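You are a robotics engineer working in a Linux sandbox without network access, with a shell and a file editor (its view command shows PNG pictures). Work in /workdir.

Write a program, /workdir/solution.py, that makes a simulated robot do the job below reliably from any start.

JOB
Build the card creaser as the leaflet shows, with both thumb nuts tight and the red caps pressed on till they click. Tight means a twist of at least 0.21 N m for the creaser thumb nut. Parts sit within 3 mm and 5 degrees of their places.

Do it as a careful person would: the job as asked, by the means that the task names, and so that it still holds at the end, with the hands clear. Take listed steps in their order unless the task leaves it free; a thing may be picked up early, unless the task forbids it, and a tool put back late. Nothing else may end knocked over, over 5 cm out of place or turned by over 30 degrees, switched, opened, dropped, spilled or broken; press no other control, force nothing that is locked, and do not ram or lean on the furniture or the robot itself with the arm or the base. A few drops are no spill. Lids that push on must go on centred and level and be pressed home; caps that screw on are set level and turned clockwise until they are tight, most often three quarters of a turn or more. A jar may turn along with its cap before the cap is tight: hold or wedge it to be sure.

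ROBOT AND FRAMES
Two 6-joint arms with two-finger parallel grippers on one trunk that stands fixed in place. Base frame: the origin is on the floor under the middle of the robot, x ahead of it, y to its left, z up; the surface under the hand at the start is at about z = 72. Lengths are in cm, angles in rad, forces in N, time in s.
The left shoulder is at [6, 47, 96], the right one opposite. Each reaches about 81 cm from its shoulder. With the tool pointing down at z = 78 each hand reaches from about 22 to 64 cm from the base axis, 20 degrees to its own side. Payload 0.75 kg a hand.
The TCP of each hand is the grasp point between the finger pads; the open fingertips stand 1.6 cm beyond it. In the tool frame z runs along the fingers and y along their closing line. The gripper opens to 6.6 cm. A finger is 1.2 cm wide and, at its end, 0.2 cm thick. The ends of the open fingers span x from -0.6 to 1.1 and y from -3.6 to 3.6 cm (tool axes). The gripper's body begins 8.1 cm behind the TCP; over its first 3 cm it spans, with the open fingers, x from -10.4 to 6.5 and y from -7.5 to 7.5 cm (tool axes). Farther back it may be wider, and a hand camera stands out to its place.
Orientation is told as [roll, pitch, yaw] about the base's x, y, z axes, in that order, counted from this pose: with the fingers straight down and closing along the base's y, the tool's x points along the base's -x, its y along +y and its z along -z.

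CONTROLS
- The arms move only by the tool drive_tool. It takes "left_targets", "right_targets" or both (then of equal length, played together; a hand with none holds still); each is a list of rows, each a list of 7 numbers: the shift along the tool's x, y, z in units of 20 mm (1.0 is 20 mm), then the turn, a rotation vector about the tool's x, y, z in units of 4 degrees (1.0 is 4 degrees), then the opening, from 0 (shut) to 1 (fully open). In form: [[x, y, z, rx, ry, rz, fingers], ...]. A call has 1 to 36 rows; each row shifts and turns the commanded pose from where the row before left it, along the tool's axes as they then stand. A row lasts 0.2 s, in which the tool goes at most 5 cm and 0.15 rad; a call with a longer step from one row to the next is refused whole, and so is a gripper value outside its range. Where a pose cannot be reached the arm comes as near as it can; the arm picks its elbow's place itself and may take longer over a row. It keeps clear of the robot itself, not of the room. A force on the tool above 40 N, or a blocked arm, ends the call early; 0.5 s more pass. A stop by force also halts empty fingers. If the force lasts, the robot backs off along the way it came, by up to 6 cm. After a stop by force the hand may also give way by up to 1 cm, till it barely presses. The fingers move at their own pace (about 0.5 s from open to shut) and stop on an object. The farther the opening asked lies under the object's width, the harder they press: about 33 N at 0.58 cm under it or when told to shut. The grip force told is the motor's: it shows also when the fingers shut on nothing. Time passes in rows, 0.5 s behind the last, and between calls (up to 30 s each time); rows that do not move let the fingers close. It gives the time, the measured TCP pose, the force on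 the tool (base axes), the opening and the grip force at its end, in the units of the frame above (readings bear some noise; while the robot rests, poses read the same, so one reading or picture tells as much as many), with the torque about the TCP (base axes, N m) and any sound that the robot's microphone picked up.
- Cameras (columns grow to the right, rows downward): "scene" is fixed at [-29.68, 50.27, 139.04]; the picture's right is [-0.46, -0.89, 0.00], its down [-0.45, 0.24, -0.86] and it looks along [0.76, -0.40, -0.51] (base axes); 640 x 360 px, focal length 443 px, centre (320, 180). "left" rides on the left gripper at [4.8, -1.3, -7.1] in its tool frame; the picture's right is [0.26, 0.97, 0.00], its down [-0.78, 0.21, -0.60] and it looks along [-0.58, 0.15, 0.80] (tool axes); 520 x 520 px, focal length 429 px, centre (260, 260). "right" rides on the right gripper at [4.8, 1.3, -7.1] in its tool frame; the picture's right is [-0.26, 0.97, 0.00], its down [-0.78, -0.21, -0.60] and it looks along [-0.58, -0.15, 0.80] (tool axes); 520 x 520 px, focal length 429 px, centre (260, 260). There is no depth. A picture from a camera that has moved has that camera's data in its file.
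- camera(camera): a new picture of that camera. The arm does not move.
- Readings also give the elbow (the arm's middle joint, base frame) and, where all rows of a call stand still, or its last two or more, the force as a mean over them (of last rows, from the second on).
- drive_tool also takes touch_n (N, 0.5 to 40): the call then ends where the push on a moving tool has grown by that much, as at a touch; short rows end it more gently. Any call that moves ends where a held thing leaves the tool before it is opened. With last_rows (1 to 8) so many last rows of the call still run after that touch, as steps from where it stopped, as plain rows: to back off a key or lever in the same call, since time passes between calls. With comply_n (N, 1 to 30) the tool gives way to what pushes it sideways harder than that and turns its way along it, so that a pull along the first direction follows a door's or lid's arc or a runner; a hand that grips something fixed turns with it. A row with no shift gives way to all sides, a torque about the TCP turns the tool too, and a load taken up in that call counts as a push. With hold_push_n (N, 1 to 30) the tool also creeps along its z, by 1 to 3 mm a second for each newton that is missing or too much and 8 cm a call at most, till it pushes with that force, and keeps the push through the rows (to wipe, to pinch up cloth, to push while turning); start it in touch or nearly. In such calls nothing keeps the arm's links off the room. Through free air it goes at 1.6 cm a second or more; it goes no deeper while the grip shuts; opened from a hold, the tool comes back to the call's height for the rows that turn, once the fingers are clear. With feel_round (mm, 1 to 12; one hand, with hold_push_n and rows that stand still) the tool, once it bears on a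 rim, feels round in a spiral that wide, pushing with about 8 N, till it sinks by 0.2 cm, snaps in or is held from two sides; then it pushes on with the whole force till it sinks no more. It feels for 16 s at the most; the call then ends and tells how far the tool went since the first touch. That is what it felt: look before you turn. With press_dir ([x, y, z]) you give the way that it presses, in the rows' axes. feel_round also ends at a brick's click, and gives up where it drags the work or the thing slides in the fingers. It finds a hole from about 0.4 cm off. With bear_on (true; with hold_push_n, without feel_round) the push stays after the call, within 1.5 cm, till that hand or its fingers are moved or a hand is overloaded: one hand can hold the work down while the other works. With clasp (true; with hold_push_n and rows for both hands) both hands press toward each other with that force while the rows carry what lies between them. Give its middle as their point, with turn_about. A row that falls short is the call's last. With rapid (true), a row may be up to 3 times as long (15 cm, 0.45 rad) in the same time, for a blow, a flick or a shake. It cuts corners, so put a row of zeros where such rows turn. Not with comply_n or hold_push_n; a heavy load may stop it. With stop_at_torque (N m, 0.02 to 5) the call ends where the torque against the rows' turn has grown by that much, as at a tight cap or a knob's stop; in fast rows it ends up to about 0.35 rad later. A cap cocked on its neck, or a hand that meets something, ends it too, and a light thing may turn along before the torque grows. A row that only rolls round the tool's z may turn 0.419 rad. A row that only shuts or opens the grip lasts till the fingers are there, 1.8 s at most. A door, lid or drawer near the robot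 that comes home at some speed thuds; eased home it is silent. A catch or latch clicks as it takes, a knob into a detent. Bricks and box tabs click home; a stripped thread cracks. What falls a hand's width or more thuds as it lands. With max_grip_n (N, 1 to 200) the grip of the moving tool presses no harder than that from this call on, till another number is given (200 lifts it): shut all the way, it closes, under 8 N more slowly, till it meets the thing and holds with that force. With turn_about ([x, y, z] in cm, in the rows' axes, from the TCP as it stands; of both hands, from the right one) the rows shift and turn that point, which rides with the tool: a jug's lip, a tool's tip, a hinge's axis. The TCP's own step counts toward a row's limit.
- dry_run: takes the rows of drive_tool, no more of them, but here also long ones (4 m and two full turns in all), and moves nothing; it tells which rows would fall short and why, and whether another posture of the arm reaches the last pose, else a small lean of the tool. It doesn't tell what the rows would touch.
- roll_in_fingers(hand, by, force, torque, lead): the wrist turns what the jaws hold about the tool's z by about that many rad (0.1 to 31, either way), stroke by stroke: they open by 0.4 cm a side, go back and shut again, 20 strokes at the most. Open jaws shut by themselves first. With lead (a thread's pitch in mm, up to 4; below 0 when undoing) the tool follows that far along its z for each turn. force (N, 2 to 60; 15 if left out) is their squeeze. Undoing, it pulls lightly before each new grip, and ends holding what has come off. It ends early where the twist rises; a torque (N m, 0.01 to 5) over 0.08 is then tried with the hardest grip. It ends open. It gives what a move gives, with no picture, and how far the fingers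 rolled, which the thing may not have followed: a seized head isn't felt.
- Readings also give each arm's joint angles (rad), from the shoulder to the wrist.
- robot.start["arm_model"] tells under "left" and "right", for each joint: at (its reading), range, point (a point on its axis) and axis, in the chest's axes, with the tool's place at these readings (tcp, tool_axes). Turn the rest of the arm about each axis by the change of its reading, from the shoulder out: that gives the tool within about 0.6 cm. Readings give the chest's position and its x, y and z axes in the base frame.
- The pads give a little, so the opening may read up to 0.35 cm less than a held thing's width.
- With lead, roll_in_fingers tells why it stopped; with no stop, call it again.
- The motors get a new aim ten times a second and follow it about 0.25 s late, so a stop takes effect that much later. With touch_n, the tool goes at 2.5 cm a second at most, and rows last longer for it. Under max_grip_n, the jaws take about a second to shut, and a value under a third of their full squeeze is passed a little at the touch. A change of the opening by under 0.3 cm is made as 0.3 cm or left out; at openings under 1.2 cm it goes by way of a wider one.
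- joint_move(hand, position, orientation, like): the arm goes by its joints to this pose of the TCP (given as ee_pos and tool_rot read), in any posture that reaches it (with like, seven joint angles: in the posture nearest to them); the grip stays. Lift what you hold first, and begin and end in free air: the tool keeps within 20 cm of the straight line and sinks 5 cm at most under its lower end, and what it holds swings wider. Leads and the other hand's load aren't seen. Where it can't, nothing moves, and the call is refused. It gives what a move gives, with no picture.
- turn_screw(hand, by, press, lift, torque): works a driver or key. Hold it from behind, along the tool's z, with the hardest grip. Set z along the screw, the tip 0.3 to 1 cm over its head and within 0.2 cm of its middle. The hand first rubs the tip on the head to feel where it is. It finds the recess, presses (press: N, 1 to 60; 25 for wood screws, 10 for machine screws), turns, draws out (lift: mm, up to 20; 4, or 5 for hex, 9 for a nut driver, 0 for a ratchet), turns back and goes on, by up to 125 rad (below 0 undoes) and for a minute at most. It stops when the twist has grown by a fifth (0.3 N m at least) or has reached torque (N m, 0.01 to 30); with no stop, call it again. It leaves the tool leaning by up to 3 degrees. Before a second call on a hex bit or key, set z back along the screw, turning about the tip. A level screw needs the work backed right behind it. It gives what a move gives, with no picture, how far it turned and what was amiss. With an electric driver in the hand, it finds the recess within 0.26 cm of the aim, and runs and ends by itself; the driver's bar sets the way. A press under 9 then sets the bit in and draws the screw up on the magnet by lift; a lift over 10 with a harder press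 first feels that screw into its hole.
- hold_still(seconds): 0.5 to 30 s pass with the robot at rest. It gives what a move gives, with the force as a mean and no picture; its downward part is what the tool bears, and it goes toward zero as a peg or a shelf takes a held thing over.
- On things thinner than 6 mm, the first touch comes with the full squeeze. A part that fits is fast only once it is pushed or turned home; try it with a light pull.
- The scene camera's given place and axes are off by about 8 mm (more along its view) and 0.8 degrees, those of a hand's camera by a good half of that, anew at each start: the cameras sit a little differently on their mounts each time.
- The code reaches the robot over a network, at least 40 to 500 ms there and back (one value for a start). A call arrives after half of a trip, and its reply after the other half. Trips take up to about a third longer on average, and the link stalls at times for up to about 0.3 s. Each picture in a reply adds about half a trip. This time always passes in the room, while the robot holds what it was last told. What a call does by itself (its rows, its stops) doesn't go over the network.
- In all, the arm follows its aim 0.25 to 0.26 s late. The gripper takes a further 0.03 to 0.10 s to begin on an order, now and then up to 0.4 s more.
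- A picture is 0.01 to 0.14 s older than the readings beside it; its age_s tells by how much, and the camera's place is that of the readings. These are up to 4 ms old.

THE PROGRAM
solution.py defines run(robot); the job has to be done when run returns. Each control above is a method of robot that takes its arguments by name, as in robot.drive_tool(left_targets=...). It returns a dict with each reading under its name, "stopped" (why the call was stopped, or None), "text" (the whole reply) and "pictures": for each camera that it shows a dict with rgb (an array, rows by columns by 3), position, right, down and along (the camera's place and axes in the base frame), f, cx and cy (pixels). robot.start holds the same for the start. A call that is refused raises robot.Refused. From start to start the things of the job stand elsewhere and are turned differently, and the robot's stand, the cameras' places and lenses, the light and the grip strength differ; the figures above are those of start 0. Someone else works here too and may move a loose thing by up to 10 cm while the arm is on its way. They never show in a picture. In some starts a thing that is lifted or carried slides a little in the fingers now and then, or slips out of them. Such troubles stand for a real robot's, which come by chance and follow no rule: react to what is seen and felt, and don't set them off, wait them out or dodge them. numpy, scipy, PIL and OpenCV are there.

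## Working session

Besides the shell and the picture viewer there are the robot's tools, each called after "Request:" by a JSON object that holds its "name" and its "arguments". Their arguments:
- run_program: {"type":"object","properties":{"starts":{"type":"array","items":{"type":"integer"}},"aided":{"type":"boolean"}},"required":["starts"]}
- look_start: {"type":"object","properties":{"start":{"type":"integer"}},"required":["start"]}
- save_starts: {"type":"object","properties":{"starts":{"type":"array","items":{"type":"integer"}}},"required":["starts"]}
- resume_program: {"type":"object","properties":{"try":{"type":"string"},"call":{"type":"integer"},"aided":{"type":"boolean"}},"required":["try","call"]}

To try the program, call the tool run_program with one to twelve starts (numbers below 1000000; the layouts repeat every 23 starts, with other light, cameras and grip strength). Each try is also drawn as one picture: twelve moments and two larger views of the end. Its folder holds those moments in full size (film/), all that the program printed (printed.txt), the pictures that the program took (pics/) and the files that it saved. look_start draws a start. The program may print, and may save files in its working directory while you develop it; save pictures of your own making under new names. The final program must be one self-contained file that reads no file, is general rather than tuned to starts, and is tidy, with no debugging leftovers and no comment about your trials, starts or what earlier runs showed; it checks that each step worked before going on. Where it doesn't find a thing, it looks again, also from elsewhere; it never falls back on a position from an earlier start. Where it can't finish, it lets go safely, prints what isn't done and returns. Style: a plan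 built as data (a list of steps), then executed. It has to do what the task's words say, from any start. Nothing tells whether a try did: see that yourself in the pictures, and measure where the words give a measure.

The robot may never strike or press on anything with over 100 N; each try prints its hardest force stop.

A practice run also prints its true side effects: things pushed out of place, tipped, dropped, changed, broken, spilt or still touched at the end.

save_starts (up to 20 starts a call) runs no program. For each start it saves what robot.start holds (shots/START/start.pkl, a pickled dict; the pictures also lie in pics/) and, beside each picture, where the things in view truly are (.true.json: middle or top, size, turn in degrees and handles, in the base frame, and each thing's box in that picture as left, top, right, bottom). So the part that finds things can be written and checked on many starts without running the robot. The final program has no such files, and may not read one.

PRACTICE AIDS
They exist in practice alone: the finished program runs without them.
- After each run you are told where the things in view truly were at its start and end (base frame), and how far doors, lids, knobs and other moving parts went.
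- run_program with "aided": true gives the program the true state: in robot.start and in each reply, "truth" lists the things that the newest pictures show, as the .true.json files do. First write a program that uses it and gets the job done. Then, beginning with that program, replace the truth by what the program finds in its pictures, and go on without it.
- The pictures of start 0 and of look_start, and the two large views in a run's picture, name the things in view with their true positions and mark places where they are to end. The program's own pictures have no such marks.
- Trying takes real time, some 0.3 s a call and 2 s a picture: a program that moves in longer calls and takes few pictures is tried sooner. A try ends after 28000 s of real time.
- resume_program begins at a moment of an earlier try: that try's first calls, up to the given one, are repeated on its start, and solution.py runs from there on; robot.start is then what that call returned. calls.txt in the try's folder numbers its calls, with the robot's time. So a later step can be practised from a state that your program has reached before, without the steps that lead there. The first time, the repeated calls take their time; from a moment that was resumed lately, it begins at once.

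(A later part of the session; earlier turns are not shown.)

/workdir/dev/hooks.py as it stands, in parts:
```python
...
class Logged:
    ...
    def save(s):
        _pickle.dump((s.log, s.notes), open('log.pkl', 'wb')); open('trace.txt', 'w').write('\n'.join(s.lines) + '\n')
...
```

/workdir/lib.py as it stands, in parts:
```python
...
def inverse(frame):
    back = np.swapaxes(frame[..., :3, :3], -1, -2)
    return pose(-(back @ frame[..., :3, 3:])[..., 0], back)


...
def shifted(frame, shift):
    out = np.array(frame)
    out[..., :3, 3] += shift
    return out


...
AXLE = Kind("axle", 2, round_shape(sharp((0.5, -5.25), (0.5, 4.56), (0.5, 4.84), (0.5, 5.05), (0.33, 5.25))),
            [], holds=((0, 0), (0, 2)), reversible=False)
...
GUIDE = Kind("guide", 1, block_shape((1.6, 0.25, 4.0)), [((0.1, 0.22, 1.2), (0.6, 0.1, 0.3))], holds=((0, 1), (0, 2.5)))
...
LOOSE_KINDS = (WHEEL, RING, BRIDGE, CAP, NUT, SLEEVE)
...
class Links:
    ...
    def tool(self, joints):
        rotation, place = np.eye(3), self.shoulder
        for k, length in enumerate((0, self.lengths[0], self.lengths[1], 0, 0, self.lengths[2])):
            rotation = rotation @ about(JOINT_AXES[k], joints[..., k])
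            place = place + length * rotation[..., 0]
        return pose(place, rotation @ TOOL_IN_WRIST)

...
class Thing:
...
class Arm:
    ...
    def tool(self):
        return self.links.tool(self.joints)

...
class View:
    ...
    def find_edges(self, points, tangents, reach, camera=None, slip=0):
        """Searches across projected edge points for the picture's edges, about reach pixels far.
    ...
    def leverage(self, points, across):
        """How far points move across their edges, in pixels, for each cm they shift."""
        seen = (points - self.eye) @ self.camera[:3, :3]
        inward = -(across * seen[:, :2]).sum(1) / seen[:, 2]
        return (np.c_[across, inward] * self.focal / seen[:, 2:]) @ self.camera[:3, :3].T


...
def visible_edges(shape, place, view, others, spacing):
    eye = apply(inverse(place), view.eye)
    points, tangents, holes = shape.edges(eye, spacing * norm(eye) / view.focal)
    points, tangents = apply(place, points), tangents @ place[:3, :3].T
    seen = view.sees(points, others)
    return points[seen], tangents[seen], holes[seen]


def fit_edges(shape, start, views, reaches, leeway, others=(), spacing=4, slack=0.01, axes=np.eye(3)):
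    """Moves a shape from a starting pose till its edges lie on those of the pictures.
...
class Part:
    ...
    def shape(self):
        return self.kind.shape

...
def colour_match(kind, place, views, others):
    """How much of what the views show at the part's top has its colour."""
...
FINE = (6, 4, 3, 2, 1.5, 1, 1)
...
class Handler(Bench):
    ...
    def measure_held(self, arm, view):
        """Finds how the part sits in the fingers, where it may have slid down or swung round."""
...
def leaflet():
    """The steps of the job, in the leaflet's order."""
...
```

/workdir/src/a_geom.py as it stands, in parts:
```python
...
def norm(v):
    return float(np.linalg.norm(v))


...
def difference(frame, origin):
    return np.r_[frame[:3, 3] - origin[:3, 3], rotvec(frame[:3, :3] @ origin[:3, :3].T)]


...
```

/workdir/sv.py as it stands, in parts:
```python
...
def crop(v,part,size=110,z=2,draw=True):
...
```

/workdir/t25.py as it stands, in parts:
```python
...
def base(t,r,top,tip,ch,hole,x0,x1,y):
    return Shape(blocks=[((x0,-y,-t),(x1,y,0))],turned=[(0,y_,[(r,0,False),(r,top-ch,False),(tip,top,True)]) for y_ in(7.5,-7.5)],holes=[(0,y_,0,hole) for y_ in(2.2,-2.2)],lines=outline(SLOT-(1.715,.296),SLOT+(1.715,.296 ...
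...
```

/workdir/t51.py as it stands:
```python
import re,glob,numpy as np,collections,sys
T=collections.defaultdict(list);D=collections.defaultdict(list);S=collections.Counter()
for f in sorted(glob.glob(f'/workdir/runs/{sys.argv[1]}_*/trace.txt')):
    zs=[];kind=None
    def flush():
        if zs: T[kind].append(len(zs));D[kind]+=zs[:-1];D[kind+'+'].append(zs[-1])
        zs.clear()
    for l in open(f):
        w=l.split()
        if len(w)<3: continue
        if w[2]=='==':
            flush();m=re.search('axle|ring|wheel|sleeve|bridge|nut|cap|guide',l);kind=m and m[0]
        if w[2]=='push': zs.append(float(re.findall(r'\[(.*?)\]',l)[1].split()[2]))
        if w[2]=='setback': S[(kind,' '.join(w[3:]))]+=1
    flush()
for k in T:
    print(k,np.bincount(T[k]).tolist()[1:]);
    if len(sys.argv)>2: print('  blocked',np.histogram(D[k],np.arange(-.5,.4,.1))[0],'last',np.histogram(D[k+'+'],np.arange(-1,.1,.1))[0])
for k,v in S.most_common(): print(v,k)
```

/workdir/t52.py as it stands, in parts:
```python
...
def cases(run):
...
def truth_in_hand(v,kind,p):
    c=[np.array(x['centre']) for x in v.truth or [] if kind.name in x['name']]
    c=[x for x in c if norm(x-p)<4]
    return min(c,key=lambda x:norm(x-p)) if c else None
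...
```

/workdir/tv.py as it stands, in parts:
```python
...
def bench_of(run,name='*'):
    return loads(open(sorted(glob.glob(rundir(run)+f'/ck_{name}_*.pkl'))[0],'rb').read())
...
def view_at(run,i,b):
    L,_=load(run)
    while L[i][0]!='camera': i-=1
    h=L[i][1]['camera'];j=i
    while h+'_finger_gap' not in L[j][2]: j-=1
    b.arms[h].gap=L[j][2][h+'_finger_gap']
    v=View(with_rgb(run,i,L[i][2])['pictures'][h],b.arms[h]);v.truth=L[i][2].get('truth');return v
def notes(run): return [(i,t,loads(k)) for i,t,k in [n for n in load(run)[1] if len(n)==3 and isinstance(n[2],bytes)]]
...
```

```bash
cd /workdir && cat src/n_handle.py; cat dev/hooks.py dev/x5.py; cat build.py; cat t52.py
```

```text
# ---------------------------------------------------------------- taking parts and putting them down

FINE = (6, 4, 3, 2, 1.5, 1, 1)
EASY, AWKWARD, DETOUR, FAIR = 3.3, 3.0, 2.0, 0.58


@dataclass
class Move:
    """Which arm takes which part in what way, and the seats that it may then bring it to."""
    cost: float
    arm: Arm = None
    part: Part = None
    pick: Pick = None
    seats: list = None


class Handler(Bench):
    def __init__(self, robot):
        super().__init__(robot)
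        self.tried = []

    def plan_move(self, part, seats, later=()):
        """The first move of the easiest way to get a part to the first seat, with rests at the others as needed.

        later are things that will have grown by the time of the next move; with them the first move ends at a rest.
        """
        kind, others, first = part.kind, self.things(part) + list(later), int(bool(later))
        usual = backed(grips(kind)[0], -0.6)
        puts = {arm: np.array([seat_options(arm.links, kind, seat, usual, others)[0] for seat in seats]) for arm in self.arms.values()}
        takes = {arm: np.full(costs.shape, np.inf) for arm, costs in puts.items()}
        for arm, k in itertools.product(puts, range(1, len(seats))):
            for pick in pick_options(arm.links, kind, seats[k].pose, others, thorough=False):
                takes[arm][k, pick.grip] = pick.cost
        work = np.r_[0, np.full(len(seats) - 1, np.inf)]
        for _ in range(4):
            onward = {arm: (costs + work[:, None]).min(0) for arm, costs in puts.items()}
            work[1:] = DETOUR + np.min([takes[arm] + onward[arm] for arm in puts], (0, 2))[1:]
        onward = {arm: (costs + work[:, None])[first:].min(0, initial=np.inf) for arm, costs in puts.items()}
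        seats = [replace(seat, work_left=left) for seat, left in zip(seats[first:], work[first:]) if np.isfinite(left)]
        moves = [Move(pick.cost + onward[arm][pick.grip] + self.misgiving(pick.tool), arm, part, pick, seats)
                 for arm in puts for pick in pick_options(arm.links, kind, part.pose, self.things(part))]
        return min(moves, key=lambda move: move.cost, default=Move(np.inf))

    def misgiving(self, tool):
        """What speaks against a grip because ones like it have led to setbacks."""
        return 0.7 * sum(norm(difference(tool, tried) * (1, 1, 1, 5, 5, 5)) < 2.5 for tried in self.tried) ** 2

    def rests_for(self, part, later=()):
        return resting_places(part.kind, self.board, self.arms.values(), self.things(part) + list(later))

    def pick_cost(self, kind, place, things, thorough=True):
        return min([pick.cost for arm in self.arms.values() for pick in pick_options(arm.links, kind, place, things, thorough)],
                   default=np.inf)

    def plan_shove(self, part):
        """The best push that leaves a part easier to take: the cost, the arm, the tool's pose, its way and the part's likely pose."""
        others, options = self.things(part), [(np.inf,)]
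        balls = part_balls(part.kind, pose())
        for start, way, place in shoves(part, functools.partial(floor_under, self.ground)):
            sweep = shifted(between(part.pose, place, 4)[1:], 0.8 * Z)
            if clearance(sweep, balls, self.things(self.board, *self.parts), 1).min() > 0.4:
                pushes = [(*best_shove_pose(arm.links, start, way, part, others), arm) for arm in self.arms.values()]
                cost, tool, arm = min(pushes, key=lambda push: push[0])
                if np.isfinite(cost):
                    crowded = clearance(sweep, balls, self.things(part, self.board), 1).min() < 0.4
                    cost = 0.4 * cost + min(self.pick_cost(part.kind, place, others), 9) + 3 * crowded + self.misgiving(tool)
                    options.append((cost, arm, tool, way, place))
        return min(options, key=lambda option: option[0])

    def shove(self, part, than):
        """Pushes a part to where it is easier to take, if that costs less than so much; tells whether it did."""
        cost, *push = self.plan_shove(part)
        trace("shove", part.kind.name, cost, than)  #DEV
        if cost >= than:
            return False
        arm, tool, way, place = push
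        seen = part.centre
        self.tried.append(tool)
        arm.opening = OPEN_GAP
        self.make_sure(arm, part, 0)
        if norm(part.centre - seen) < 1:
            tool, arm.opening = shifted(tool, part.centre - seen), 0
            self.travel(arm, arm.links.joints(shifted(tool, HOVER * Z)), 2.0)
            arm.glide(shifted(tool, 0.6 * Z))
            arm.settle(tool, 0.3, 0.08)
            part.pose, part.score = place, 0
            arm.glide(shifted(tool, way), 0.35)
            trace("shoved", difference(arm.tool, shifted(tool, way)), arm.force)  #DEV
            arm.glide(shifted(tool, way - 0.6 * unit(way) + HOVER * Z))
        return True

    def choose(self, parts, seat):
        move = min((self.plan_move(part, [seat]) for part in parts), key=lambda move: move.cost, default=Move(np.inf))
        for part in parts:
            if move.cost > EASY:
                move = min(move, self.plan_move(part, [seat, *self.rests_for(part)]), key=lambda move: move.cost)
        return move

    def examine(self, part, views, slack):
        """Brings a part's pose up to date from close views; a part that isn't there gets the score 0."""
        found = fit_part(part.kind, [part.pose], views, self.things(part), slack)
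        trace("examine", part.kind.name, found.score, difference(found.pose, part.pose), shape=part.shape, pose=found.pose, start=part.pose)  #DEV
        if found.score < LIKELY:
            part.score = 0
            raise Setback(f"the {part.kind.name} isn't where it was")
        part.pose, part.score = found.pose, found.score

    def make_sure(self, arm, part, swing):
        """Looks at a part from close by. In doubt it looks from a second side, and tries all ways in which it may lie."""
        views = [self.look_at(arm, part.centre, swing, 0, 21)]
        self.examine(part, views, 0.01)
        if part.score < FAIR or part.kind in (CAP, NUT):
            views.append(self.look_at(arm, part.centre, swing - np.copysign(70, swing), 10, 21))
            starts = [part.pose] + [start for _, rotations in rests(part.kind) for rotation in rotations[::3]
                                    for start in ways_to_lie(part.kind, pose(part.centre, rotation), self.ground)]
            found = fit_part(part.kind, starts, views, self.things(part))
            trace("rethink", found.score, difference(found.pose, part.pose), shape=part.shape, pose=found.pose)  #DEV
            if angle(found.axis, part.axis) > 0.15 or norm(found.centre - part.centre) > 0.3:
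                part.pose = found.pose
        return views

    def take(self, move):
        """Comes down on a part, looking as it goes; grips it and lifts it."""
        arm, part, pick = move.arm, move.part, move.pick
        part.pose, arm.opening = pick.frame, pick.gap
        self.tried.append(pick.tool)
        reach, (x, y) = part.centre - arm.links.shoulder, pick.tool[:2, 1]
        hold = apply(inverse(pick.frame) @ pick.tool, FINGER_TIP)

        def aim():
            moved = apply(part.pose, hold) - apply(pick.frame, hold)
            if norm(moved) > 1 or angle(part.axis, pick.frame[:3, 2]) > 0.2 or part.kind.shape.blocks and angle(part.pose[:3, 0], pick.frame[:3, 0]) > 0.1:
                raise Setback(f"the {part.kind.name} lies otherwise than it seemed to")
            return shifted(pick.tool, moved)

        views = self.make_sure(arm, part, -np.degrees(np.arctan2(reach[0] * x + reach[1] * y, reach[0] * y - reach[1] * x)))
        self.travel(arm, arm.links.joints(backed(aim(), HOVER)), 2.0)
        self.examine(part, [*views, arm.look()], [3] * len(views) + [0.01])
        arm.glide(backed(aim(), 0.7))
        arm.settle(aim(), 0.12, 0.1)
        trace("at pick", difference(arm.tool, aim()), arm.force)  #DEV
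        arm.held, arm.in_hand = part, squared_up(inverse(arm.tool) @ part.pose)
        arm.set_fingers(0)
        trace("gripped", arm.gap, arm.reply[arm.hand + "_finger_force"], difference(arm.tool, aim()))  #DEV
        if abs(arm.gap - part.kind.width + 0.1) > 0.4:
            self.let_go(arm, HOVER, pick.gap)
            raise Setback(f"the {part.kind.name} wasn't gripped squarely")
        height = part.centre[2]
        for _ in range(2):
            if part.centre[2] < height + 3.3:
                arm.glide(shifted(arm.tool, (height + 4.2 - part.centre[2]) * Z), 0.6)
                self.measure_held(arm, arm.look())

    def measure_held(self, arm, view):
        """Finds how the part sits in the fingers, where it may have slid down or swung round."""
        shape, expected = arm.held.shape, view.tool @ arm.in_hand
        fits = []
        for slide, swing in itertools.product(np.arange(0, 0.7 + shape.half[2] * 0.6, 0.5), (0, 0.3, -0.3)):
            swung = view.tool @ pose(FINGER_TIP, about(1, swing)) @ pose(-FINGER_TIP) @ arm.in_hand
            fit = fit_edges(shape, shifted(swung, -slide * Z), [view], (14, 10, 8) + FINE, (0.3, 0.1, 0.3, 0.04, 0.15, 0.04),
                            self.things(arm.held), axes=view.tool[:3, :3])
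            fits.append((fit.support * fit.count / (fit.count + 20) - 0.03 * bool(slide or swing), fit))
        fit = max(fits, key=lambda fit: fit[0])[1]
        trace("held", arm.gap, fit.support, fit.count, difference(inverse(view.tool) @ fit.pose, arm.in_hand), shape=arm.held.shape, pose=fit.pose, start=expected)  #DEV
        arm.in_hand, arm.held.pose = inverse(view.tool) @ fit.pose, fit.pose
        if abs(arm.gap - arm.held.kind.width + 0.1) > 0.4 or fit.support < 0.3:
            raise Setback(f"the {arm.held.kind.name} isn't held as it should be")

    def carry(self, arm, seats):
        """Brings the held part over the seat that suits its grip best; gives that seat, the tool's pose there and the drop."""
        for _ in range(3):
            in_hand, options = arm.in_hand, []
            for seat in seats:
                cost, tools, drop = seat_options(arm.links, arm.held.kind, seat, inverse(in_hand)[None], self.things(arm.held))
                options.append((cost[0] + seat.work_left, seat, tools[0], drop[0]))
            cost, seat, tool, drop = min(options, key=lambda option: option[0])
            trace("seat", cost, seat.entry, seat.tip, drop, np.degrees(angle(tool[:3, 2], -Z)))  #DEV
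            if not np.isfinite(cost):
                break
            self.travel(arm, arm.links.joints(shifted(tool, (seat.entry + OVER_SEAT) * Z)), 2.5)
            view = arm.look()
            self.measure_held(arm, view)
            if norm(difference(arm.in_hand, in_hand) * (1, 1, 1, 4, 4, 4)) < 0.5:
                return seat, tool @ in_hand @ inverse(arm.in_hand), drop, view
        raise Setback(f"the {arm.held.kind.name} can't be put anywhere as it is held")

    def put_down(self, arm, seat, tool, drop):
        part = arm.held
        arm.glide(shifted(tool, (drop + 0.7) * Z))
        arm.settle(shifted(tool, (drop + 0.03) * Z), 0.3, 0.08, tries=3)
        trace("put", difference(arm.tool, tool), arm.force)  #DEV
        self.let_go(arm, HOVER, open_gap(part.kind, 0.8))
        part.pose = pose((*part.centre[:2], seat.pose[2, 3]), turn_onto(part.axis, seat.pose[:3, 2]) @ part.pose[:3, :3])

    def get_rid_of(self, arm):
        """Lays the held part on a free spot of the board: squarely if that can be done, else just as it is held."""
        part, seats = arm.held, self.rests_for(arm.held)
        try:
            return self.put_down(arm, *self.carry(arm, seats)[:3])
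        except Setback:
            if arm.held is None:
                return
        headings, leans = (a.ravel() for a in np.meshgrid(np.radians(np.arange(0, 360, 30)), np.radians([0, 20, 40])))
        rotations = facing(headings, leans)
        depths = (arm.balls[:, 3] - (arm.balls[:, :3] @ np.swapaxes(rotations, 1, 2))[..., 2]).max(1)
        tools = np.concatenate([pose(np.c_[seat.pose[:2, 3] - (rotations @ arm.in_hand[:3, 3])[:, :2], BOARD_Z + 0.3 + depths], rotations)
                                for seat in seats])
        cost = posture_cost(arm.links, tools, shifted(tools, HOVER * Z)) + room_cost(clearance(tools, arm.balls, self.things(part), 1))
        self.travel(arm, arm.links.joints(shifted(tools[cost.argmin()], HOVER * Z)), 2.0)
        arm.glide(tools[cost.argmin()])
        part.score = 0
        self.let_go(arm, HOVER, open_gap(part.kind))

    def let_go(self, arm, rise, gap):
        arm.held = None
        arm.set_fingers(gap)
        arm.touching = False
        arm.glide(shifted(arm.tool, rise * Z), 1.2)

    def search(self, kind, around):
        """Looks for missing parts of a kind: first round a point, then all over the board from two sides."""
        low, high = self.board.pose[:2, 3] + WORK_AREA
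        everywhere = apply(self.board.pose, np.array(list(itertools.product((-7, 12), (-34, -12, 12, 34), [-1.6]))))
        rounds = [([(*around[:2], BOARD_Z)], (-45, 0, 45), np.maximum(low, around[:2] - 14), np.minimum(high, around[:2] + 14))]
        rounds += [(everywhere, (0,), low, high), (everywhere, (-50, 50), low, high)]
        for targets, swings, low, high in rounds:
            views = []
            for target, swing in itertools.product(targets, swings):
                arm = self.nearest_arm(target)
                arm.opening = OPEN_GAP
                views.append(self.look_at(arm, target, swing, -15, 34))
            found = find_parts(kind, views, low, high, self.ground, self.things(), 1)
            trace("search", kind.name, [(round(p.score, 2), p.centre) for p in found])  #DEV
            self.parts += found
            if found:
                return

    def recover(self):
        """After a setback: puts down what is still held, and finds what isn't where it was."""
        for arm in self.arms.values():
            arm.touching = False
            if arm.held is not None:
                self.get_rid_of(arm)
        for part in [part for part in self.parts if part.score == 0]:
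            self.parts.remove(part)
            self.search(part.kind, part.centre)

    def withdraw(self):
        """Lays down whatever is still held, and takes both hands clear of the work."""
        for arm in self.arms.values():
            arm.touching = False
            try:
                if arm.held is not None:
                    self.get_rid_of(arm)
                arm.opening = OPEN_GAP
                self.park(arm)
            except Setback as setback:
                print(f"The {arm.hand} hand isn't back in its place because {setback}.")
import pickle as _pickle, time as _time, sys as _sys, io as _io, base64 as _b64, traceback as _tb
np.set_printoptions(precision=2, suppress=True, linewidth=250)
SAVED, FIRST_CALL, ROBOT = None, 0, None
def _strip(r):
    r = dict(r)
    if 'pictures' in r:
        r['pictures'] = {h: {k: v for k, v in p.items() if k != 'rgb'} for h, p in r['pictures'].items()}
    return r
class Logged:
    def __init__(s, robot):
        global ROBOT
        ROBOT = s
        s._r = robot; s.start = robot.start; s.Refused = robot.Refused; s.log = [('start', {}, _strip(robot.start))]; s.notes = []; s.lines = []; s.clock = 0
    def __getattr__(s, name):
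        if name.startswith('_'): raise AttributeError(name)
        def call(**k):
            try: r = getattr(s._r, name)(**k)
            except s.Refused as e:
                s.log.append((name, k, {'refused': str(e)})); raise
            s.log.append((name, k, _strip(r))); s.clock = r.get('clock', s.clock)
            if r.get('stopped') or any('heard' in key or 'reach' in key for key in r):
                trace('!', name, r.get('stopped'), [str(r[key])[:70] for key in r if 'heard' in key or 'reach' in key])
            return r
        return call
    def remark(s, *a): s.notes.append((len(s.log) - 1, *a))
    def save(s):
        _pickle.dump((s.log, s.notes), open('log.pkl', 'wb')); open('trace.txt', 'w').write('\n'.join(s.lines) + '\n')
def trace(*a, **k):
    ROBOT.lines.append(f'{FIRST_CALL + len(ROBOT.log) - 1} {ROBOT.clock:.0f}s ' + ' '.join(f'{x:.2f}' if isinstance(x, float) else str(x) for x in a))
    if k: ROBOT.remark(a[0], _dumps(k))
def _dumps(thing):
    names = {id(v): n for n, v in globals().items() if isinstance(v, (Kind, Shape)) or (callable(v) and getattr(v, '__module__', None) == Arm.__module__)}
    names[id(ROBOT)] = 'ROBOT'
    class P(_pickle.Pickler):
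        def persistent_id(s, o):
            if isinstance(o, View): return 'None'
            return names.get(id(o))
    f = _io.BytesIO(); P(f).dump(thing); return f.getvalue()
def checkpoint(bench, name):
    open(f'ck_{name}_{FIRST_CALL + len(ROBOT.log) - 1}.pkl', 'wb').write(_dumps(bench))
def restore():
    class U(_pickle.Unpickler):
        def persistent_load(s, n): return globals().get(n)
    bench = U(_io.BytesIO(_b64.b64decode(SAVED))).load()
    bench.sightings = []
    for arm in bench.arms.values(): arm.snapped = False
    if not hasattr(bench, 'placed'): bench.placed = None
    if not hasattr(bench, 'fitted'):
        bench.tried, bench.fitted, bench.leans = [], leaflet()[:bench.done], {1: 0 * X, -1: 0 * X}
        bench.fixed.append(Thing(PLATFORM, pose())); bench.remodel()
    return bench
_run = run
def run(robot):
    robot = Logged(robot)
    try:
        if not SAVED: return _run(robot)
        b = restore(); steps = leaflet(); b.fitted = steps[:len(b.fitted)]
        for step in steps[len(b.fitted):STOP]:
            checkpoint(b, len(b.fitted))
            b.carry_out(step)
        checkpoint(b, len(b.fitted)); b.withdraw()
    except Setback as e:
        print('setback', e)
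    except Exception:
        _tb.print_exc(limit=-3); trace(_tb.format_exc())
    finally:
        robot.save()
STOP = 99
"""python3 build.py            -> lib.py
python3 build.py final       -> clean solution.py
python3 build.py dev a b [ck=RUN:NAME] [set:X=1] -> solution.py with hooks + dev/a.py ... and an embedded checkpoint"""
import sys,glob,base64,re
src=''.join(open(f).read() for f in sorted(glob.glob('/workdir/src/*.py')))
open('/workdir/lib.py','w').write(src+'\n\ndef trace(*a,**k): pass\ndef checkpoint(*a): pass\n')
args=sys.argv[1:]
if args==['final']:
    open('/workdir/solution.py','w').write(''.join(l for l in src.splitlines(True) if not l.rstrip().endswith('#DEV')))
elif args:
    extra='\n\n'+open('/workdir/dev/hooks.py').read()
    for a in args:
        if a.startswith('ck='):
            run,name=a[3:].split(':');f=glob.glob(f'/workdir/runs/{run}*/ck_{name}_*.pkl')[0]
            extra+=f'\nSAVED = {base64.b64encode(open(f,"rb").read())!r}\nFIRST_CALL = {int(f.split("_")[-1][:-4])}\n';print(f)
        elif a.startswith('set:'): extra+='\n'+a[4:]+'\n'
        elif a!='dev': extra+='\n\n'+open(f'/workdir/dev/{a}.py').read()
    open('/workdir/solution.py','w').write(src+extra)
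"""held fits offline: chain from the pick's in_hand; compare with truth slide"""
from tv import *
import lib
def cases(run):
    b=bench_of(run,'stock');N=notes(run);L,_=load(run);first=True;out=[]
    kinds={tuple(k.shape.half):k for k in (AXLE,GUIDE,*LOOSE_KINDS)}
    for i,t,k in N:
        if t=='examine': first=True
        if t=='held':
            v=view_at(run,i,b);kind=kinds[tuple(k["shape"].half)]
            if first: ih=inverse(v.tool)@k['start']
            out.append((i,kind,v,ih,first,inverse(v.tool)@k['pose']));first=False
    return b,out
NAMES={'axle':'axle','guide':'guide','ring':'ring','wheel':'wheel','sleeve':'sleeve','bridge':'bridge','nut':'nut','cap':'cap'}
def truth_in_hand(v,kind,p):
    c=[np.array(x['centre']) for x in v.truth or [] if kind.name in x['name']]
    c=[x for x in c if norm(x-p)<4]
    return min(c,key=lambda x:norm(x-p)) if c else None
if __name__=='__main__':
  want=sys.argv[1].split(',')
  for run in sys.argv[2:]:
    b,C=cases(run)
    for i,kind,v,ih,first,old in C:
        if kind.name not in want: continue
        arm=v.arm;arm.held=Part(kind,v.tool@ih);arm.in_hand=ih if first else last;arm.gap=v.gap
        b.parts=[arm.held];tr=[];lib.trace=lambda *a,**k:tr.append(a)
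        try: b.measure_held(arm,v)
        except Setback as e: print(e)
        last=arm.in_hand;t=truth_in_hand(v,kind,(v.tool@ih)[:3,3])
        print(run[-2:],i,kind.name,'%.2f %d'%tr[0][2:4],'new',difference(last,ih).round(2),'old',difference(old,ih)[[0,2,4]].round(2),'vs truth',None if t is None else (arm.held.centre-t).round(1))
```

```bash
cd /workdir && ls; ls start0/pics; ls runs | tail -30; ls v | head -30; cat tv.py; cat tr.sh
```

```text
build.py
dev
dv.py
ed.py
exp_lib.py
fit0.py
found.pkl
kin.py
lib.py
mont.py
pics
plan1.txt
plot.py
runs
shots
shp.py
solution.py
src
start0
sv.py
t1.py
t10.py
t11.py
t12.py
t13.py
t14.py
t15.py
t16.py
t17.py
t18.py
t19.py
t2.py
t20.py
t21.py
t22.py
t23.py
t24.py
t25.py
t26.py
t27.py
t28.py
t29.py
t3.py
t30.py
t31.py
t32.py
t33.py
t34.py
t35.py
t36.py
t37.py
t38.py
t39.py
t4.py
t40.py
t41.py
t42.py
t43.py
t44.py
t45.py
t46.py
t47.py
t48.py
t49.py
t5.py
t50.py
t51.py
t52.py
t6.py
t7.py
t7b.py
t8.py
tr.sh
truth.pkl
tv.py
v
000_left.json
000_left.png
000_right.json
000_right.png
000_scene.json
000_scene.png
024_start7
025_start7
026_start22
026_start4
026_start7
027_start7
028_start22
028_start4
028_start7
028_start9
029_start7
030_start7
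031_start7
032_start9
033_start9
034_start9
035_start9
036_start9
037_start46
037_start47
037_start48
037_start49
037_start50
037_start51
037_start52
037_start53
037_start54
037_start55
037_start56
037_start57
a.png
b.png
m0.png
m1.png
m2.png
m3.png
"""offline viewing of traced fits: python3 tv.py RUN call[:zoom] ..."""
from lib import *
import lib,io,sys
from dv import *
def loads(b):
    class U(pickle.Unpickler):
        def persistent_load(s,n): return getattr(lib,n,None)
    return U(io.BytesIO(b)).load()
def bench_of(run,name='*'):
    return loads(open(sorted(glob.glob(rundir(run)+f'/ck_{name}_*.pkl'))[0],'rb').read())
def first_call(run):
    return int(open(rundir(run)+'/calls.txt').read().split('\n')[-2].split()[0])-len(load(run)[0])+1
def view_at(run,i,b):
    L,_=load(run)
    while L[i][0]!='camera': i-=1
    h=L[i][1]['camera'];j=i
    while h+'_finger_gap' not in L[j][2]: j-=1
    b.arms[h].gap=L[j][2][h+'_finger_gap']
    v=View(with_rgb(run,i,L[i][2])['pictures'][h],b.arms[h]);v.truth=L[i][2].get('truth');return v
def notes(run): return [(i,t,loads(k)) for i,t,k in [n for n in load(run)[1] if len(n)==3 and isinstance(n[2],bytes)]]
if __name__=='__main__':
    run=sys.argv[1];b=bench_of(run);N=notes(run);ims=[];off=first_call(run);lab=[]
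    for a in sys.argv[2:]:
        i=int(a.split(':')[0])-off;v=view_at(run,i,b);im=canvas(v);z=float(a.split(':')[1]) if ':' in a else 1
        items=[(k['shape'],k['pose']) for j,t,k in N if j==i and 'shape' in k]
        im=overlay(v,items,z)
        if z>1:
            c=(v.project(items[0][1][:3,3]) if items else v.centre)*z;c=np.clip(c,260,520*z-260).astype(int);im=im[c[1]-260:c[1]+260,c[0]-260:c[0]+260]
        ims.append(im);lab.append(a)
    mont(ims,min(3,len(ims)),'v/a.png',1,lab)
#!/bin/bash
# compact trace
sed -E 's/np.float64//g; s/\[ +/[/g; s/ +\]/]/g; s/ +/ /g; s/-0\. /0 /g; s/-0\.\]/0]/g; s/0\. /0 /g; s/0\.\]/0]/g; s/([ \[-])0\.([0-9])/\1.\2/g' "$@"
```

View /workdir/start0/pics/000_scene.png

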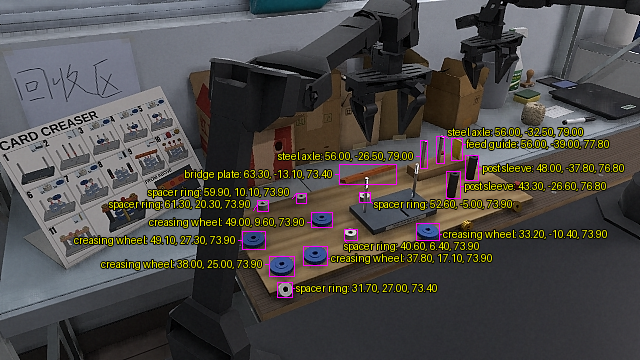

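```bash
cd /workdir && ls runs | head -30; ls pics | head; for r in runs/00[0-3]*; do echo $r; ls $r/pics | head -12 | tr '\n' ' '; ls $r | tr '\n' ' '; echo; done 2>/dev/null | head -40
```

```text
002_start1
004_start0
005_start0
005_start3
005_start5
006_start3
006_start5
007_start0
008_start0
010_start4
011_start4
012_start30
012_start4
013_start0
014_start4
015_start0
016_start0
016_start1
016_start10
016_start11
016_start2
016_start3
016_start4
016_start5
016_start6
016_start7
016_start8
016_start9
017_start12
017_start13
runs/002_start1
000_left.json 000_left.png 000_right.json 000_right.png 000_scene.json 000_scene.png pics 
```

```bash
cd /workdir && find . -name '*.png' -newer start0/pics/000_scene.png -not -path './runs/0[1-3]*' -not -path './shots/*' | head -60; grep -il leaflet t*.py dev/*.py
```

```text
./v/m2.png
./v/m0.png
./v/a.png
./v/m1.png
./v/m3.png
./v/b.png
t40.py
t44.py
t47.py
t48.py
dev/hooks.py
dev/x10.py
dev/x11.py
dev/x12.py
dev/x5.py
dev/x9.py
```

```bash
cd /workdir && ls shots | head -30 | tr '\n' ' '; ls shots/*/pics | head -8; python3 -c "
from PIL import Image
import glob
fs=sorted(glob.glob('shots/*/pics/*scene.png'))
print(len(fs))
ims=[Image.open(f).crop((0,80,220,290)).resize((660,630),Image.LANCZOS) for f in fs[:2]]
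o=Image.new('RGB',(1320,630))
for k,i in enumerate(ims): o.paste(i,(660*k,0))
o.save('v/a.png')"; ls dev
```

```text
0 1 10 11 12 13 14 15 16 17 18 19 2 20 21 22 23 24 25 3 4 46 5 6 7 8 9 shots/0/pics:
000_left.json
000_left.png
000_left.true.json
000_right.json
000_right.png
000_right.true.json
000_scene.json
27
ctl.py
hooks.py
survey.py
x1.py
x10.py
x11.py
x12.py
x2.py
x3.py
x4.py
x5.py
x6.py
x7.py
x8.py
x9.py
```

View /workdir/v/a.png

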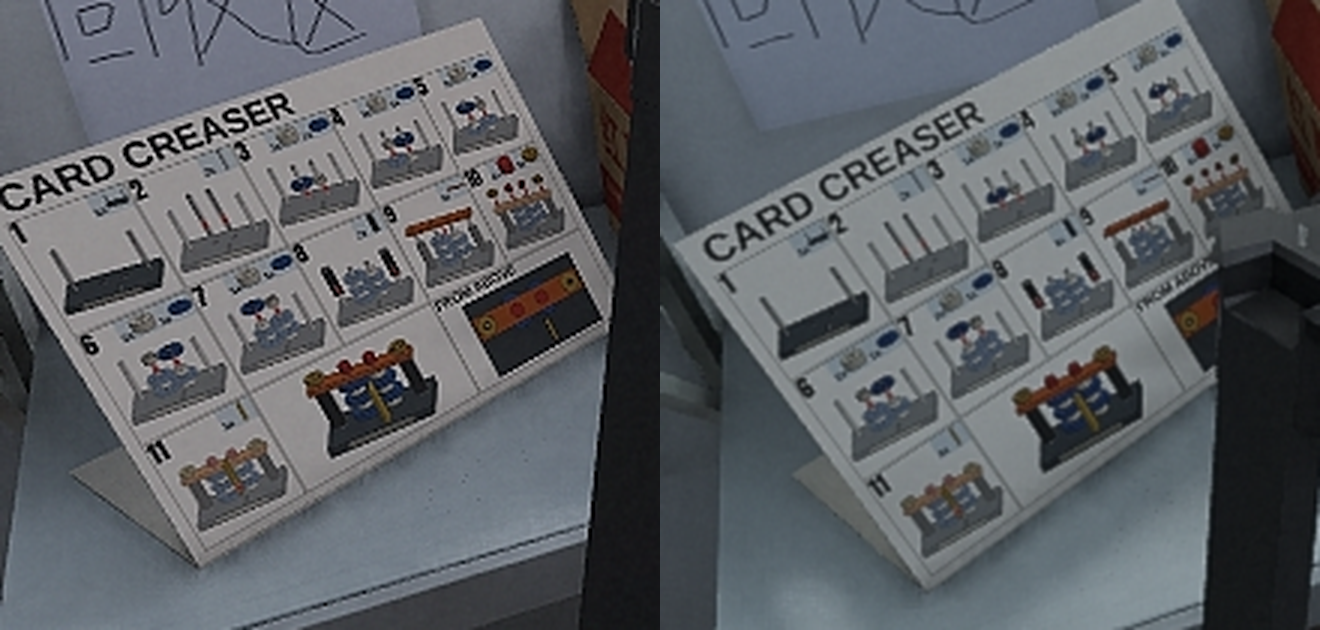

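```bash
cd /workdir && export OMP_NUM_THREADS=1 && python3 build.py && cat > t53.py <<'E'
"""summary of held fits vs truth per kind"""
from t52 import *
import collections
R=collections.defaultdict(list)
for run in sys.argv[1:]:
    b,C=cases(run)
    for i,kind,v,ih,first,old in C:
        arm=v.arm;arm.held=Part(kind,v.tool@ih);arm.in_hand=ih if first else last;arm.gap=v.gap
        b.parts=[arm.held];tr=[];lib.trace=lambda *a,**k:tr.append(a)
        bad=''
        try: b.measure_held(arm,v)
        except Setback as e: bad='SETBACK'
        prev=arm.in_hand if first else last
        last=arm.in_hand;t=truth_in_hand(v,kind,(v.tool@ih)[:3,3])
        d=difference(last,ih);dd=difference(last,prev);do=difference(last,old)
        R[kind.name].append(np.r_[tr[0][2],tr[0][3],d[:3],d[4],do[:3]])
        if bad or norm(d[:3])>0.6 or norm(dd[:3])>0.15 or tr[0][2]<0.5 or norm(do[:3])>0.2:
            print(run[-2:],i,kind.name,'%.2f %d'%tr[0][2:4],bad,'new',d[[0,1,2,4]].round(2),'old',difference(old,ih)[[0,1,2,4]].round(2),'step',dd[:3].round(2),'vs truth',None if t is None else (arm.held.centre-t).round(1))
for k,v in R.items():
    v=np.array(v);print(k,len(v),'med',np.median(v,0).round(2),'sd',v.std(0).round(2))
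E
(time python3 t53.py 037_start48 037_start52 037_start54 > /tmp/a.txt 2>&1) 2>&1 | grep real & python3 t53.py 037_start50 037_start55 037_start57 > /tmp/b.txt 2>&1; wait; ./tr.sh /tmp/a.txt /tmp/b.txt
```

```text
real	1m21.529s
48 124 axle .78 229 new [-.01 .04 2.43 0] old [-.03 .03 2.51 .01] step [0 0 0] vs truth [.1 .5 .1]
48 127 axle .80 264 new [-.01 .04 2.44 0] old [-.04 .03 2.5 0] step [0 0 .01] vs truth [.1 .5 .2]
48 130 axle .82 264 new [-.02 .03 2.45 0] old [-.04 .03 2.5 0] step [-.01 0 .01] vs truth [-.1 .4 .1]
48 364 wheel .55 339 new [-.28 .03 .8 .02] old [-.27 .02 .78 .01] step [-.33 -.01 .84] vs truth [-.1 .5 0]
48 367 wheel .54 340 new [-.28 .03 .79 .02] old [-.27 .02 .78 .01] step [0 0 -.01] vs truth [-.1 .5 0]
52 98 axle .73 319 new [0 -.04 -.1 0] old [-.13 -.05 .05 .02] step [.01 0 .02] vs truth [.1 .5 .1]
52 401 ring .47 227 new [-.05 -.02 -.01 .02] old [.09 -.02 -.23 .03] step [-.02 .01 -.01] vs truth [0 .5 .1]
52 854 nut .74 206 new [.07 .09 .16 .01] old [.08 .09 .14 .01] step [.04 0 .16] vs truth None
54 789 bridge .67 455 new [.14 .03 -.09 -.01] old [.14 .03 -.09 -.01] step [.11 .08 -.11] vs truth [0 0 .1]
54 1768 guide .82 313 new [.08 -.15 .02 .03] old [.12 -.12 -.2 .03] step [0 0 0] vs truth [.6 .1 -.4]
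54 1771 guide .71 306 new [.05 -.17 .06 .04] old [.1 -.19 1.59 -.06] step [-.04 -.02 .04] vs truth [.2 .4 -.3]
54 1774 guide .79 306 new [.17 -.11 -.22 .01] old [.17 -.17 1.47 -.07] step [.12 .06 -.28] vs truth [0 .2 -.1]
axle 14 med [.78 320 0 0 -.08 0 .09 .01 -.09] sd [.03 30.71 .04 .03 1.03 .01 .05 .01 .05]
ring 40 med [.67 209. .05 -.03 -.12 .01 -.01 -.01 .02] sd [.11 20.83 .07 .05 .08 .03 .03 .03 .06]
wheel 38 med [.56 464.5 .01 .01 0 0 -.01 0 .03] sd [.02 48.83 .08 .05 .18 .01 .01 .01 .03]
sleeve 14 med [.82 253. .01 -.04 -.06 0 0 0 -.01] sd [.05 38.35 .04 .03 .05 .01 .03 .01 .03]
bridge 11 med [.9 439. .05 -.01 -.04 0 0 0 0] sd [.07 13.85 .08 .03 .04 .01 0 0 0]
nut 16 med [.73 212. .03 .01 -.02 0 -.01 0 .02] sd [.02 8.16 .04 .1 .05 .02 .01 .01 .02]
cap 14 med [.92 79. .07 -.01 -.14 -.02 .02 .01 -.03] sd [.03 9.72 .03 .04 .06 .05 .02 .01 .03]
guide 7 med [.82 322. .11 -.1 -.22 .01 0 0 .02] sd [.04 12.36 .04 .05 .14 .01 .03 .03 .76]
50 1292 cap .71 85 new [-.09 .02 .06 .15] old [-.06 .05 -.01 .23] step [-.06 -.03 .15] vs truth None
50 1694 cap .81 83 new [.03 .03 -.13 -.08] old [-.11 .01 .07 .09] step [.02 .01 -.03] vs truth None
50 1717 cap .82 82 new [.01 .02 -.11 -.06] old [-.1 0 .06 .09] step [-.01 -.01 .02] vs truth None
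55 688 bridge .65 489 new [.24 .13 -.31 0] old [.22 .14 -.33 .01] step [.12 .06 -.27] vs truth [.4 -.1 .2]
57 641 sleeve .85 233 new [0 -.04 .31 0] old [-.01 -.04 .32 0] step [0 0 .27] vs truth [-.2 -.1 .1]
57 871 nut .60 255 new [.13 -.05 -.04 .01] old [-.01 .03 .1 -.02] step [0 0 0] vs truth None
57 876 nut .57 250 new [-.06 -.06 .14 .05] old [-.04 -.07 .1 .06] step [-.18 -.02 .18] vs truth None
57 1209 guide .80 264 new [.28 .02 -.29 .06] old [.2 -.1 1.48 .02] step [0 0 0] vs truth [0 -.2 -.1]
57 1212 guide .84 265 new [.28 .03 -.35 .05] old [.19 -.1 1.44 .01] step [0 .01 -.06] vs truth [0 -.2 0]
57 1215 guide .88 269 new [.33 .05 -.38 .06] old [.4 .02 .88 -.02] step [.05 .01 -.03] vs truth [0 -.3 -.1]
57 1219 guide .86 266 new [.3 .03 -.33 .06] old [.38 .03 .6 0] step [-.03 -.01 .05] vs truth [-.3 -.1 -.1]
57 1310 guide .87 265 new [.2 -.12 -.15 .04] old [.28 -.15 1.05 -.03] step [0 0 0] vs truth [.1 -.2 -.4]
57 1313 guide .86 264 new [.2 -.12 -.15 .04] old [.28 -.14 .86 -.02] step [0 0 -.01] vs truth [.1 -.2 -.4]
57 1316 guide .87 267 new [.26 -.09 -.26 .03] old [.3 -.11 .54 -.01] step [.06 .03 -.1] vs truth [0 -.3 -.1]
axle 15 med [.74 344. .01 0 0 0 .05 .01 -.05] sd [.03 34.02 .05 .08 .03 .01 .04 .01 .04]
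ring 36 med [.73 175.5 .02 0 -.04 0 0 0 0] sd [.08 23.21 .1 .05 .07 .03 .01 0 .01]
wheel 35 med [.58 444. .04 -.01 .01 0 -.01 0 .02] sd [.03 45.96 .05 .04 .05 .01 .01 .01 .03]
sleeve 18 med [.79 264. .07 -.01 -.07 0 0 0 -.01] sd [.05 58.25 .07 .05 .11 .01 .02 .01 .02]
bridge 14 med [.89 459. .09 -.01 0 0 0 0 0] sd [.06 31.97 .06 .05 .08 .01 0 0 .01]
nut 15 med [.7 218. .02 -.01 -.04 .01 -.01 0 .01] sd [.05 32.69 .06 .05 .06 .04 .04 .02 .05]
cap 38 med [.86 80 .02 .03 -.11 -.06 .03 .01 -.05] sd [.07 9.05 .05 .05 .08 .1 .03 .01 .05]
guide 11 med [.87 264. .2 -.07 -.29 .04 -.04 .02 -.94] sd [.04 42.24 .12 .09 .14 .03 .06 .04 .67]
```

```bash
cd /workdir && export OMP_NUM_THREADS=1 && cat > t54.py <<'E'
"""check views: level statistic"""
from tv import *
import lib,collections
kinds={tuple(k.shape.half):k for k in (AXLE,GUIDE,*LOOSE_KINDS)}
for run in sys.argv[1:]:
    b=bench_of(run,'stock');N=notes(run)
    for n,(i,t,k) in enumerate(N):
        if t!='check': continue
        c=[x[2] for x in N[:n] if x[1]=='creaser'][-1];kind=kinds[tuple(k['shape'].half)]
        v=view_at(run,i,b);base=c['pose'];others=[Thing(c['shape'],base)]
        own=inverse(base)@k['pose']
        st=min((s for s in leaflet() if s.kind is kind),key=lambda s:norm(s.place[:3,3]-own[:3,3]))
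        place=base@st.place
        fits=[fit_edges(kind.shape,shifted(place,h*Z),[v],(12,8)+FINE,(0.2,0.2,0.3,0.05,0.05,0.05),others) for h in {0,st.proud}]
        f=max(fits,key=lambda f:f.support);m=difference(f.pose,place)
        pts,tg,_=visible_edges(kind.shape,f.pose,v,others,4)
        lv=0
        if len(pts):
            _,ac,_,_=v.find_edges(pts,tg,1);lv=(v.leverage(pts,ac)[:,2]**2).sum()
        tr=[np.array(x['centre']) for x in v.truth or [] if kind.name in x['name']]
        tz=min(tr,key=lambda x:norm(x-place[:3,3]))-place[:3,3] if tr else np.full(3,np.nan)
        print(run[-2:],i,kind.name,'%.2f %d %.2f %d %.2f'%(f.support,f.count,f.level,lv,colour_match(kind,f.pose,[v],others)),'%.2f %.2f'%(norm(m[:2]),m[2]),'%.1f %.1f'%(norm(tz[:2]),tz[2]))
E
python3 t54.py 037_start4{6,7,8,9} 037_start5{0,1} > /tmp/a.txt 2>&1 & python3 t54.py 037_start5{2,3,4,5,6,7} > /tmp/b.txt 2>&1; wait; cat /tmp/a.txt /tmp/b.txt > /tmp/c.txt; python3 - <<'E'
import numpy as np,collections
R=collections.defaultdict(list)
for l in open('/tmp/c.txt'):
    w=l.split()
    try: x=np.array(w[3:],float)
    except: print(l);continue
    R[w[2]].append(x)
    if x[0]>0.5 and x[1]>40 and (x[2]<0.45 or abs(x[8])>0.45 or x[7]>1): print(l.strip())
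for k,v in R.items():
    v=np.array(v);g=v[(v[:,0]>0.55)&(v[:,1]>40)];print(k,len(v),len(g),'support',np.percentile(g[:,0],(10,50)).round(2),'level',np.percentile(g[:,2],(5,25,50)).round(2),'lifts',np.percentile(g[:,3],(5,50)).round(),'dz',np.percentile(g[:,6],(5,50,95)).round(2))
E
```

```text
49 189 axle 0.80 167 0.57 57533 1.00 0.05 0.05 1.3 -0.0
49 217 axle 0.80 143 0.61 23699 1.00 0.07 0.11 1.1 -0.0
49 260 ring 0.84 55 0.79 3424 0.92 0.06 -0.04 1.2 -0.0
49 299 wheel 0.82 172 0.66 1096 0.81 0.04 0.04 1.3 0.0
49 332 ring 0.85 82 0.49 455 0.79 0.13 0.11 1.2 0.0
49 364 wheel 0.77 66 0.77 6454 0.83 0.13 0.07 1.3 0.1
49 395 ring 0.91 81 0.42 316 0.85 0.05 0.13 1.2 0.1
49 428 wheel 0.74 168 0.68 7930 0.86 0.14 -0.01 1.1 0.0
49 457 ring 0.86 91 0.75 4371 0.77 0.04 -0.03 1.2 0.0
49 491 wheel 0.73 190 0.83 2415 0.77 0.11 0.04 1.2 0.1
49 609 wheel 0.70 146 0.74 32743 0.83 0.17 -0.04 1.1 0.0
49 692 sleeve 0.89 85 0.71 1524 0.61 0.09 -0.13 1.4 0.2
49 746 sleeve 0.90 107 0.75 1669 0.71 0.15 -0.09 1.3 0.1
50 803 nut 0.94 93 0.95 8346 0.24 0.07 0.79 0.5 0.8
50 991 nut 0.71 136 0.60 6428 0.88 0.06 0.85 14.6 -0.0
50 1114 nut 0.73 145 0.74 9238 0.94 0.07 0.01 14.6 -0.1
51 151 axle 0.66 100 0.50 111333 1.00 0.00 0.07 1.4 0.0
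51 182 axle 0.66 64 0.57 35040 1.00 0.10 0.14 1.5 0.1
51 254 ring 0.77 66 0.12 83 0.48 0.35 0.11 1.7 0.5
51 286 wheel 0.73 184 0.59 1335 0.86 0.08 0.91 1.5 0.9
51 289 wheel 0.76 187 0.70 14981 0.83 0.08 0.86 1.4 0.9
51 292 wheel 0.76 189 0.73 25281 0.81 0.09 0.83 1.5 0.9
51 296 wheel 0.70 138 0.65 11380 0.85 0.10 0.88 1.5 0.9
54 701 sleeve 0.91 119 0.37 252 0.71 0.13 0.16 0.1 0.1
54 913 nut 0.72 109 0.77 16199 0.66 0.09 0.65 0.1 0.8
54 1334 nut 0.71 131 0.78 21135 0.68 0.10 0.62 0.2 0.8
54 1510 nut 0.80 61 0.71 1725 0.60 0.05 -0.02 14.9 0.0
54 1576 nut 0.72 138 0.76 10714 0.93 0.08 0.00 14.8 -0.0
56 120 axle 0.77 123 0.03 27 1.00 0.08 -0.05 5.9 -3.4
56 184 ring 0.77 65 0.11 83 0.82 0.03 0.38 0.3 0.8
57 1331 guide 0.68 67 0.07 2834 0.49 0.17 -0.10 1.0 0.8
axle 22 22 support [0.71 0.79] level [0.45 0.53 0.57] lifts [ 6607. 17480.] dz [-0.05  0.08  0.14]
ring 70 47 support [0.84 0.88] level [0.44 0.65 0.79] lifts [ 310. 4043.] dz [-0.08  0.    0.11]
wheel 61 49 support [0.7  0.77] level [0.66 0.71 0.74] lifts [1321. 6707.] dz [-0.06  0.01  0.85]
sleeve 21 18 support [0.67 0.81] level [0.45 0.51 0.62] lifts [283. 850.] dz [-0.14 -0.02  0.13]
bridge 7 7 support [0.96 0.97] level [0.89 0.92 0.93] lifts [10967. 11481.] dz [0.01 0.09 0.13]
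nut 47 40 support [0.71 0.74] level [0.64 0.72 0.74] lifts [1386. 8918.] dz [-0.06  0.02  0.79]
cap 22 22 support [0.79 0.84] level [0.68 0.71 0.77] lifts [2206. 3008.] dz [0.   0.1  0.18]
guide 12 3 support [0.73 0.91] level [0.15 0.48 0.9 ] lifts [2915. 3641.] dz [-0.14 -0.1  -0.06]
```

```bash
cd /workdir && ./tr.sh runs/037_start47/trace.txt | grep -v '^$' | head -50; python3 t51.py 037 | head -40
```

```text
81 155s == left axle .00 right .74 1
85 176s examine axle .76 [.29 .19 -.06 .02 -.03 0]
88 181s examine axle .75 [-.22 -.07 .04 -.01 .03 0]
90 186s at pick [-.08 0 .03 0 .02 0] [-1.4 -1. 1.6]
91 187s gripped .86 33.10 [-.09 -.01 .04 .01 .01 0]
94 192s held .86 .85 175 [-.08 .05 .12 .01 .03 0]
94 192s seat .00 1.35 .00 .00 .85
97 198s held .86 .84 176 [-.02 -.01 .01 0 0 0]
97 198s creaser .89 179 [-.03 .06 -.05 0 0 0]
102 212s push 0 [-.05 0 .22 0] [.16 .05 -.33 .01 0 0] [-1.4 -.5 3.4]
105 221s push 1 [-.03 -.01 .29 0] [.15 .09 -.21 .02 .01 0] [-3. -4.3 3.1]
112 236s push 2 [-.02 -.02 .32 0] [.08 .08 -.33 -.01 -.01 0] [-1.8 -1.5 3.1]
115 241s held .86 .83 174 [.02 0 -.01 -.01 -.02 0]
117 249s push 3 [.05 -.02 .38 0] [.02 .19 -.09 .02 -.01 0] [-2.3 -2.7 4.9]
124 268s push 4 [-.08 .02 .31 0] [.1 -.03 -.3 .01 .01 0] [-2.6 -2.3 2.4]
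128 279s push 5 [-.04 .03 .32 .01] [.18 .27 -.09 .03 .01 .01] [-4.4 -6.6 7.]
134 296s push 6 [-.01 .03 .18 0] [.07 .13 -.28 0 -.01 0] [-3.1 -4.6 4.7]
137 301s held .86 .83 176 [.01 0 0 0 .01 0]
142 312s push 7 [-.01 .02 .21 0] [.13 .02 -.3 .02 .01 0] [-2.1 -2.1 4.7]
148 326s push 8 [.02 .03 .31 0] [.09 .26 -.29 -.01 -.01 0] [-1.6 -1.8 5.9]
155 342s push 9 [-.03 -.04 .2 0] [-.11 -.18 -.09 .01 .01 0] [-3.3 -5.7 7.8]
160 354s push 10 [.04 -.02 .15 0] [.28 .27 -.16 0 -.01 0] [-1.8 -3.4 7.8]
163 359s held .86 .73 188 [.17 .04 .14 .01 .07 0]
169 376s push 11 [-.1 .01 .34 0] [-.13 .14 -.27 .02 -.01 0] [-1.1 -1.3 1.3]
176 394s push 12 [.1 -.08 .2 0] [.35 -.04 -.27 0 0 0] [-3.8 -5.3 7.7]
180 404s push 13 [-.02 -.02 .25 0] [-.01 .23 -.27 .01 .02 0] [-3.8 -5.3 7.4]
184 417s push 14 [-.01 -.04 .28 0] [.07 -.04 -.25 0 -.01 -.01] [-1.9 -2.1 0]
187 422s held .86 .73 189 [-.04 -.01 .06 0 .02 0]
190 431s push 15 [-.06 -.04 .34 0] [.22 -.2 -.28 .01 -.01 -.01] [0 -2.3 3.8]
192 438s setback the axle didn't go on
195 443s locate .70 163 [.05 -.02 -.01 0 0 0]
195 443s seat inf .00 0 .00 84.77
208 471s Traceback (most recent call last):
 File "solution.py", line 2075, in run
 if not SAVED: return _run(robot)
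 ~~~~^^^^^^^
 File "solution.py", line 2011, in run
 builder.carry_out(step)
 ~~~~~~~~~~~~~~~~~^^^^^^
 File "solution.py", line 1972, in carry_out
 self.recover()
 ~~~~~~~~~~~~^^
 File "solution.py", line 1600, in recover
 self.search(part.kind, part.centre)
 ~~~~~~~~~~~^^^^^^^^^^^^^^^^^^^^^^^^
 File "solution.py", line 1586, in search
 found = find_parts(kind, views, low, high, self.ground, self.things(), 1)
 File "solution.py", line 1001, in find_parts
 trials = [ways_to_lie(kind, seed, ground) for seed in colour_seeds(kind, views, low, high, count + 10)]
 ~~~~~~~~~~~~^^^^^^^^^^^^^^^^^^^^^^^^^^^^^^^^^^^^
axle [10, 4, 4, 0, 0, 3, 0, 1, 0, 0, 0, 0, 0, 0, 0, 1]
ring [35, 11, 2, 1, 1]
wheel [32, 7, 1, 1, 3, 0, 0, 0, 0, 0, 1, 1, 0, 0, 1]
sleeve [10, 4, 1, 0, 2, 1]
bridge [5, 1, 0, 0, 0, 0, 0, 0, 0, 1, 0, 0, 0, 0, 1]
nut [9, 3, 0, 0, 2]
cap [4, 3, 2, 0, 1, 0, 0, 0, 0, 1, 0, 0, 0, 0, 0, 4]
guide [3, 2]
10 ('nut', 'the nut is lost from sight')
9 ('bridge', 'no bridge was found that the arms can bring to its place')
5 ('cap', "the cap isn't where it was")
5 ('nut', "the nut isn't where it was")
4 ('nut', 'the right arm was stopped on its way')
4 ('cap', "the cap didn't go on")
4 ('cap', 'the cap lies otherwise than it seemed to')
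3 ('sleeve', "the creaser isn't where it was")
3 ('ring', "the ring isn't where it was")
2 ('ring', 'the ring stuck on its way down')
2 ('wheel', "the wheel hasn't come to its place")
2 ('guide', "the guide hasn't come to its place")
2 ('guide', "the guide isn't where it was")
2 ('ring', "the ring hasn't come to its place")
1 ('ring', "the ring can't be put anywhere as it is held")
1 ('axle', "the axle didn't go on")
1 ('nut', "the nut isn't in the fingers")
1 ('bridge', 'the bridge lies otherwise than it seemed to')
1 ('bridge', "the creaser isn't where it was")
1 ('nut', "the creaser isn't where it was")
1 ('bridge', 'the bridge stuck on its way down')
1 ('nut', "the nut hasn't come to its place")
```

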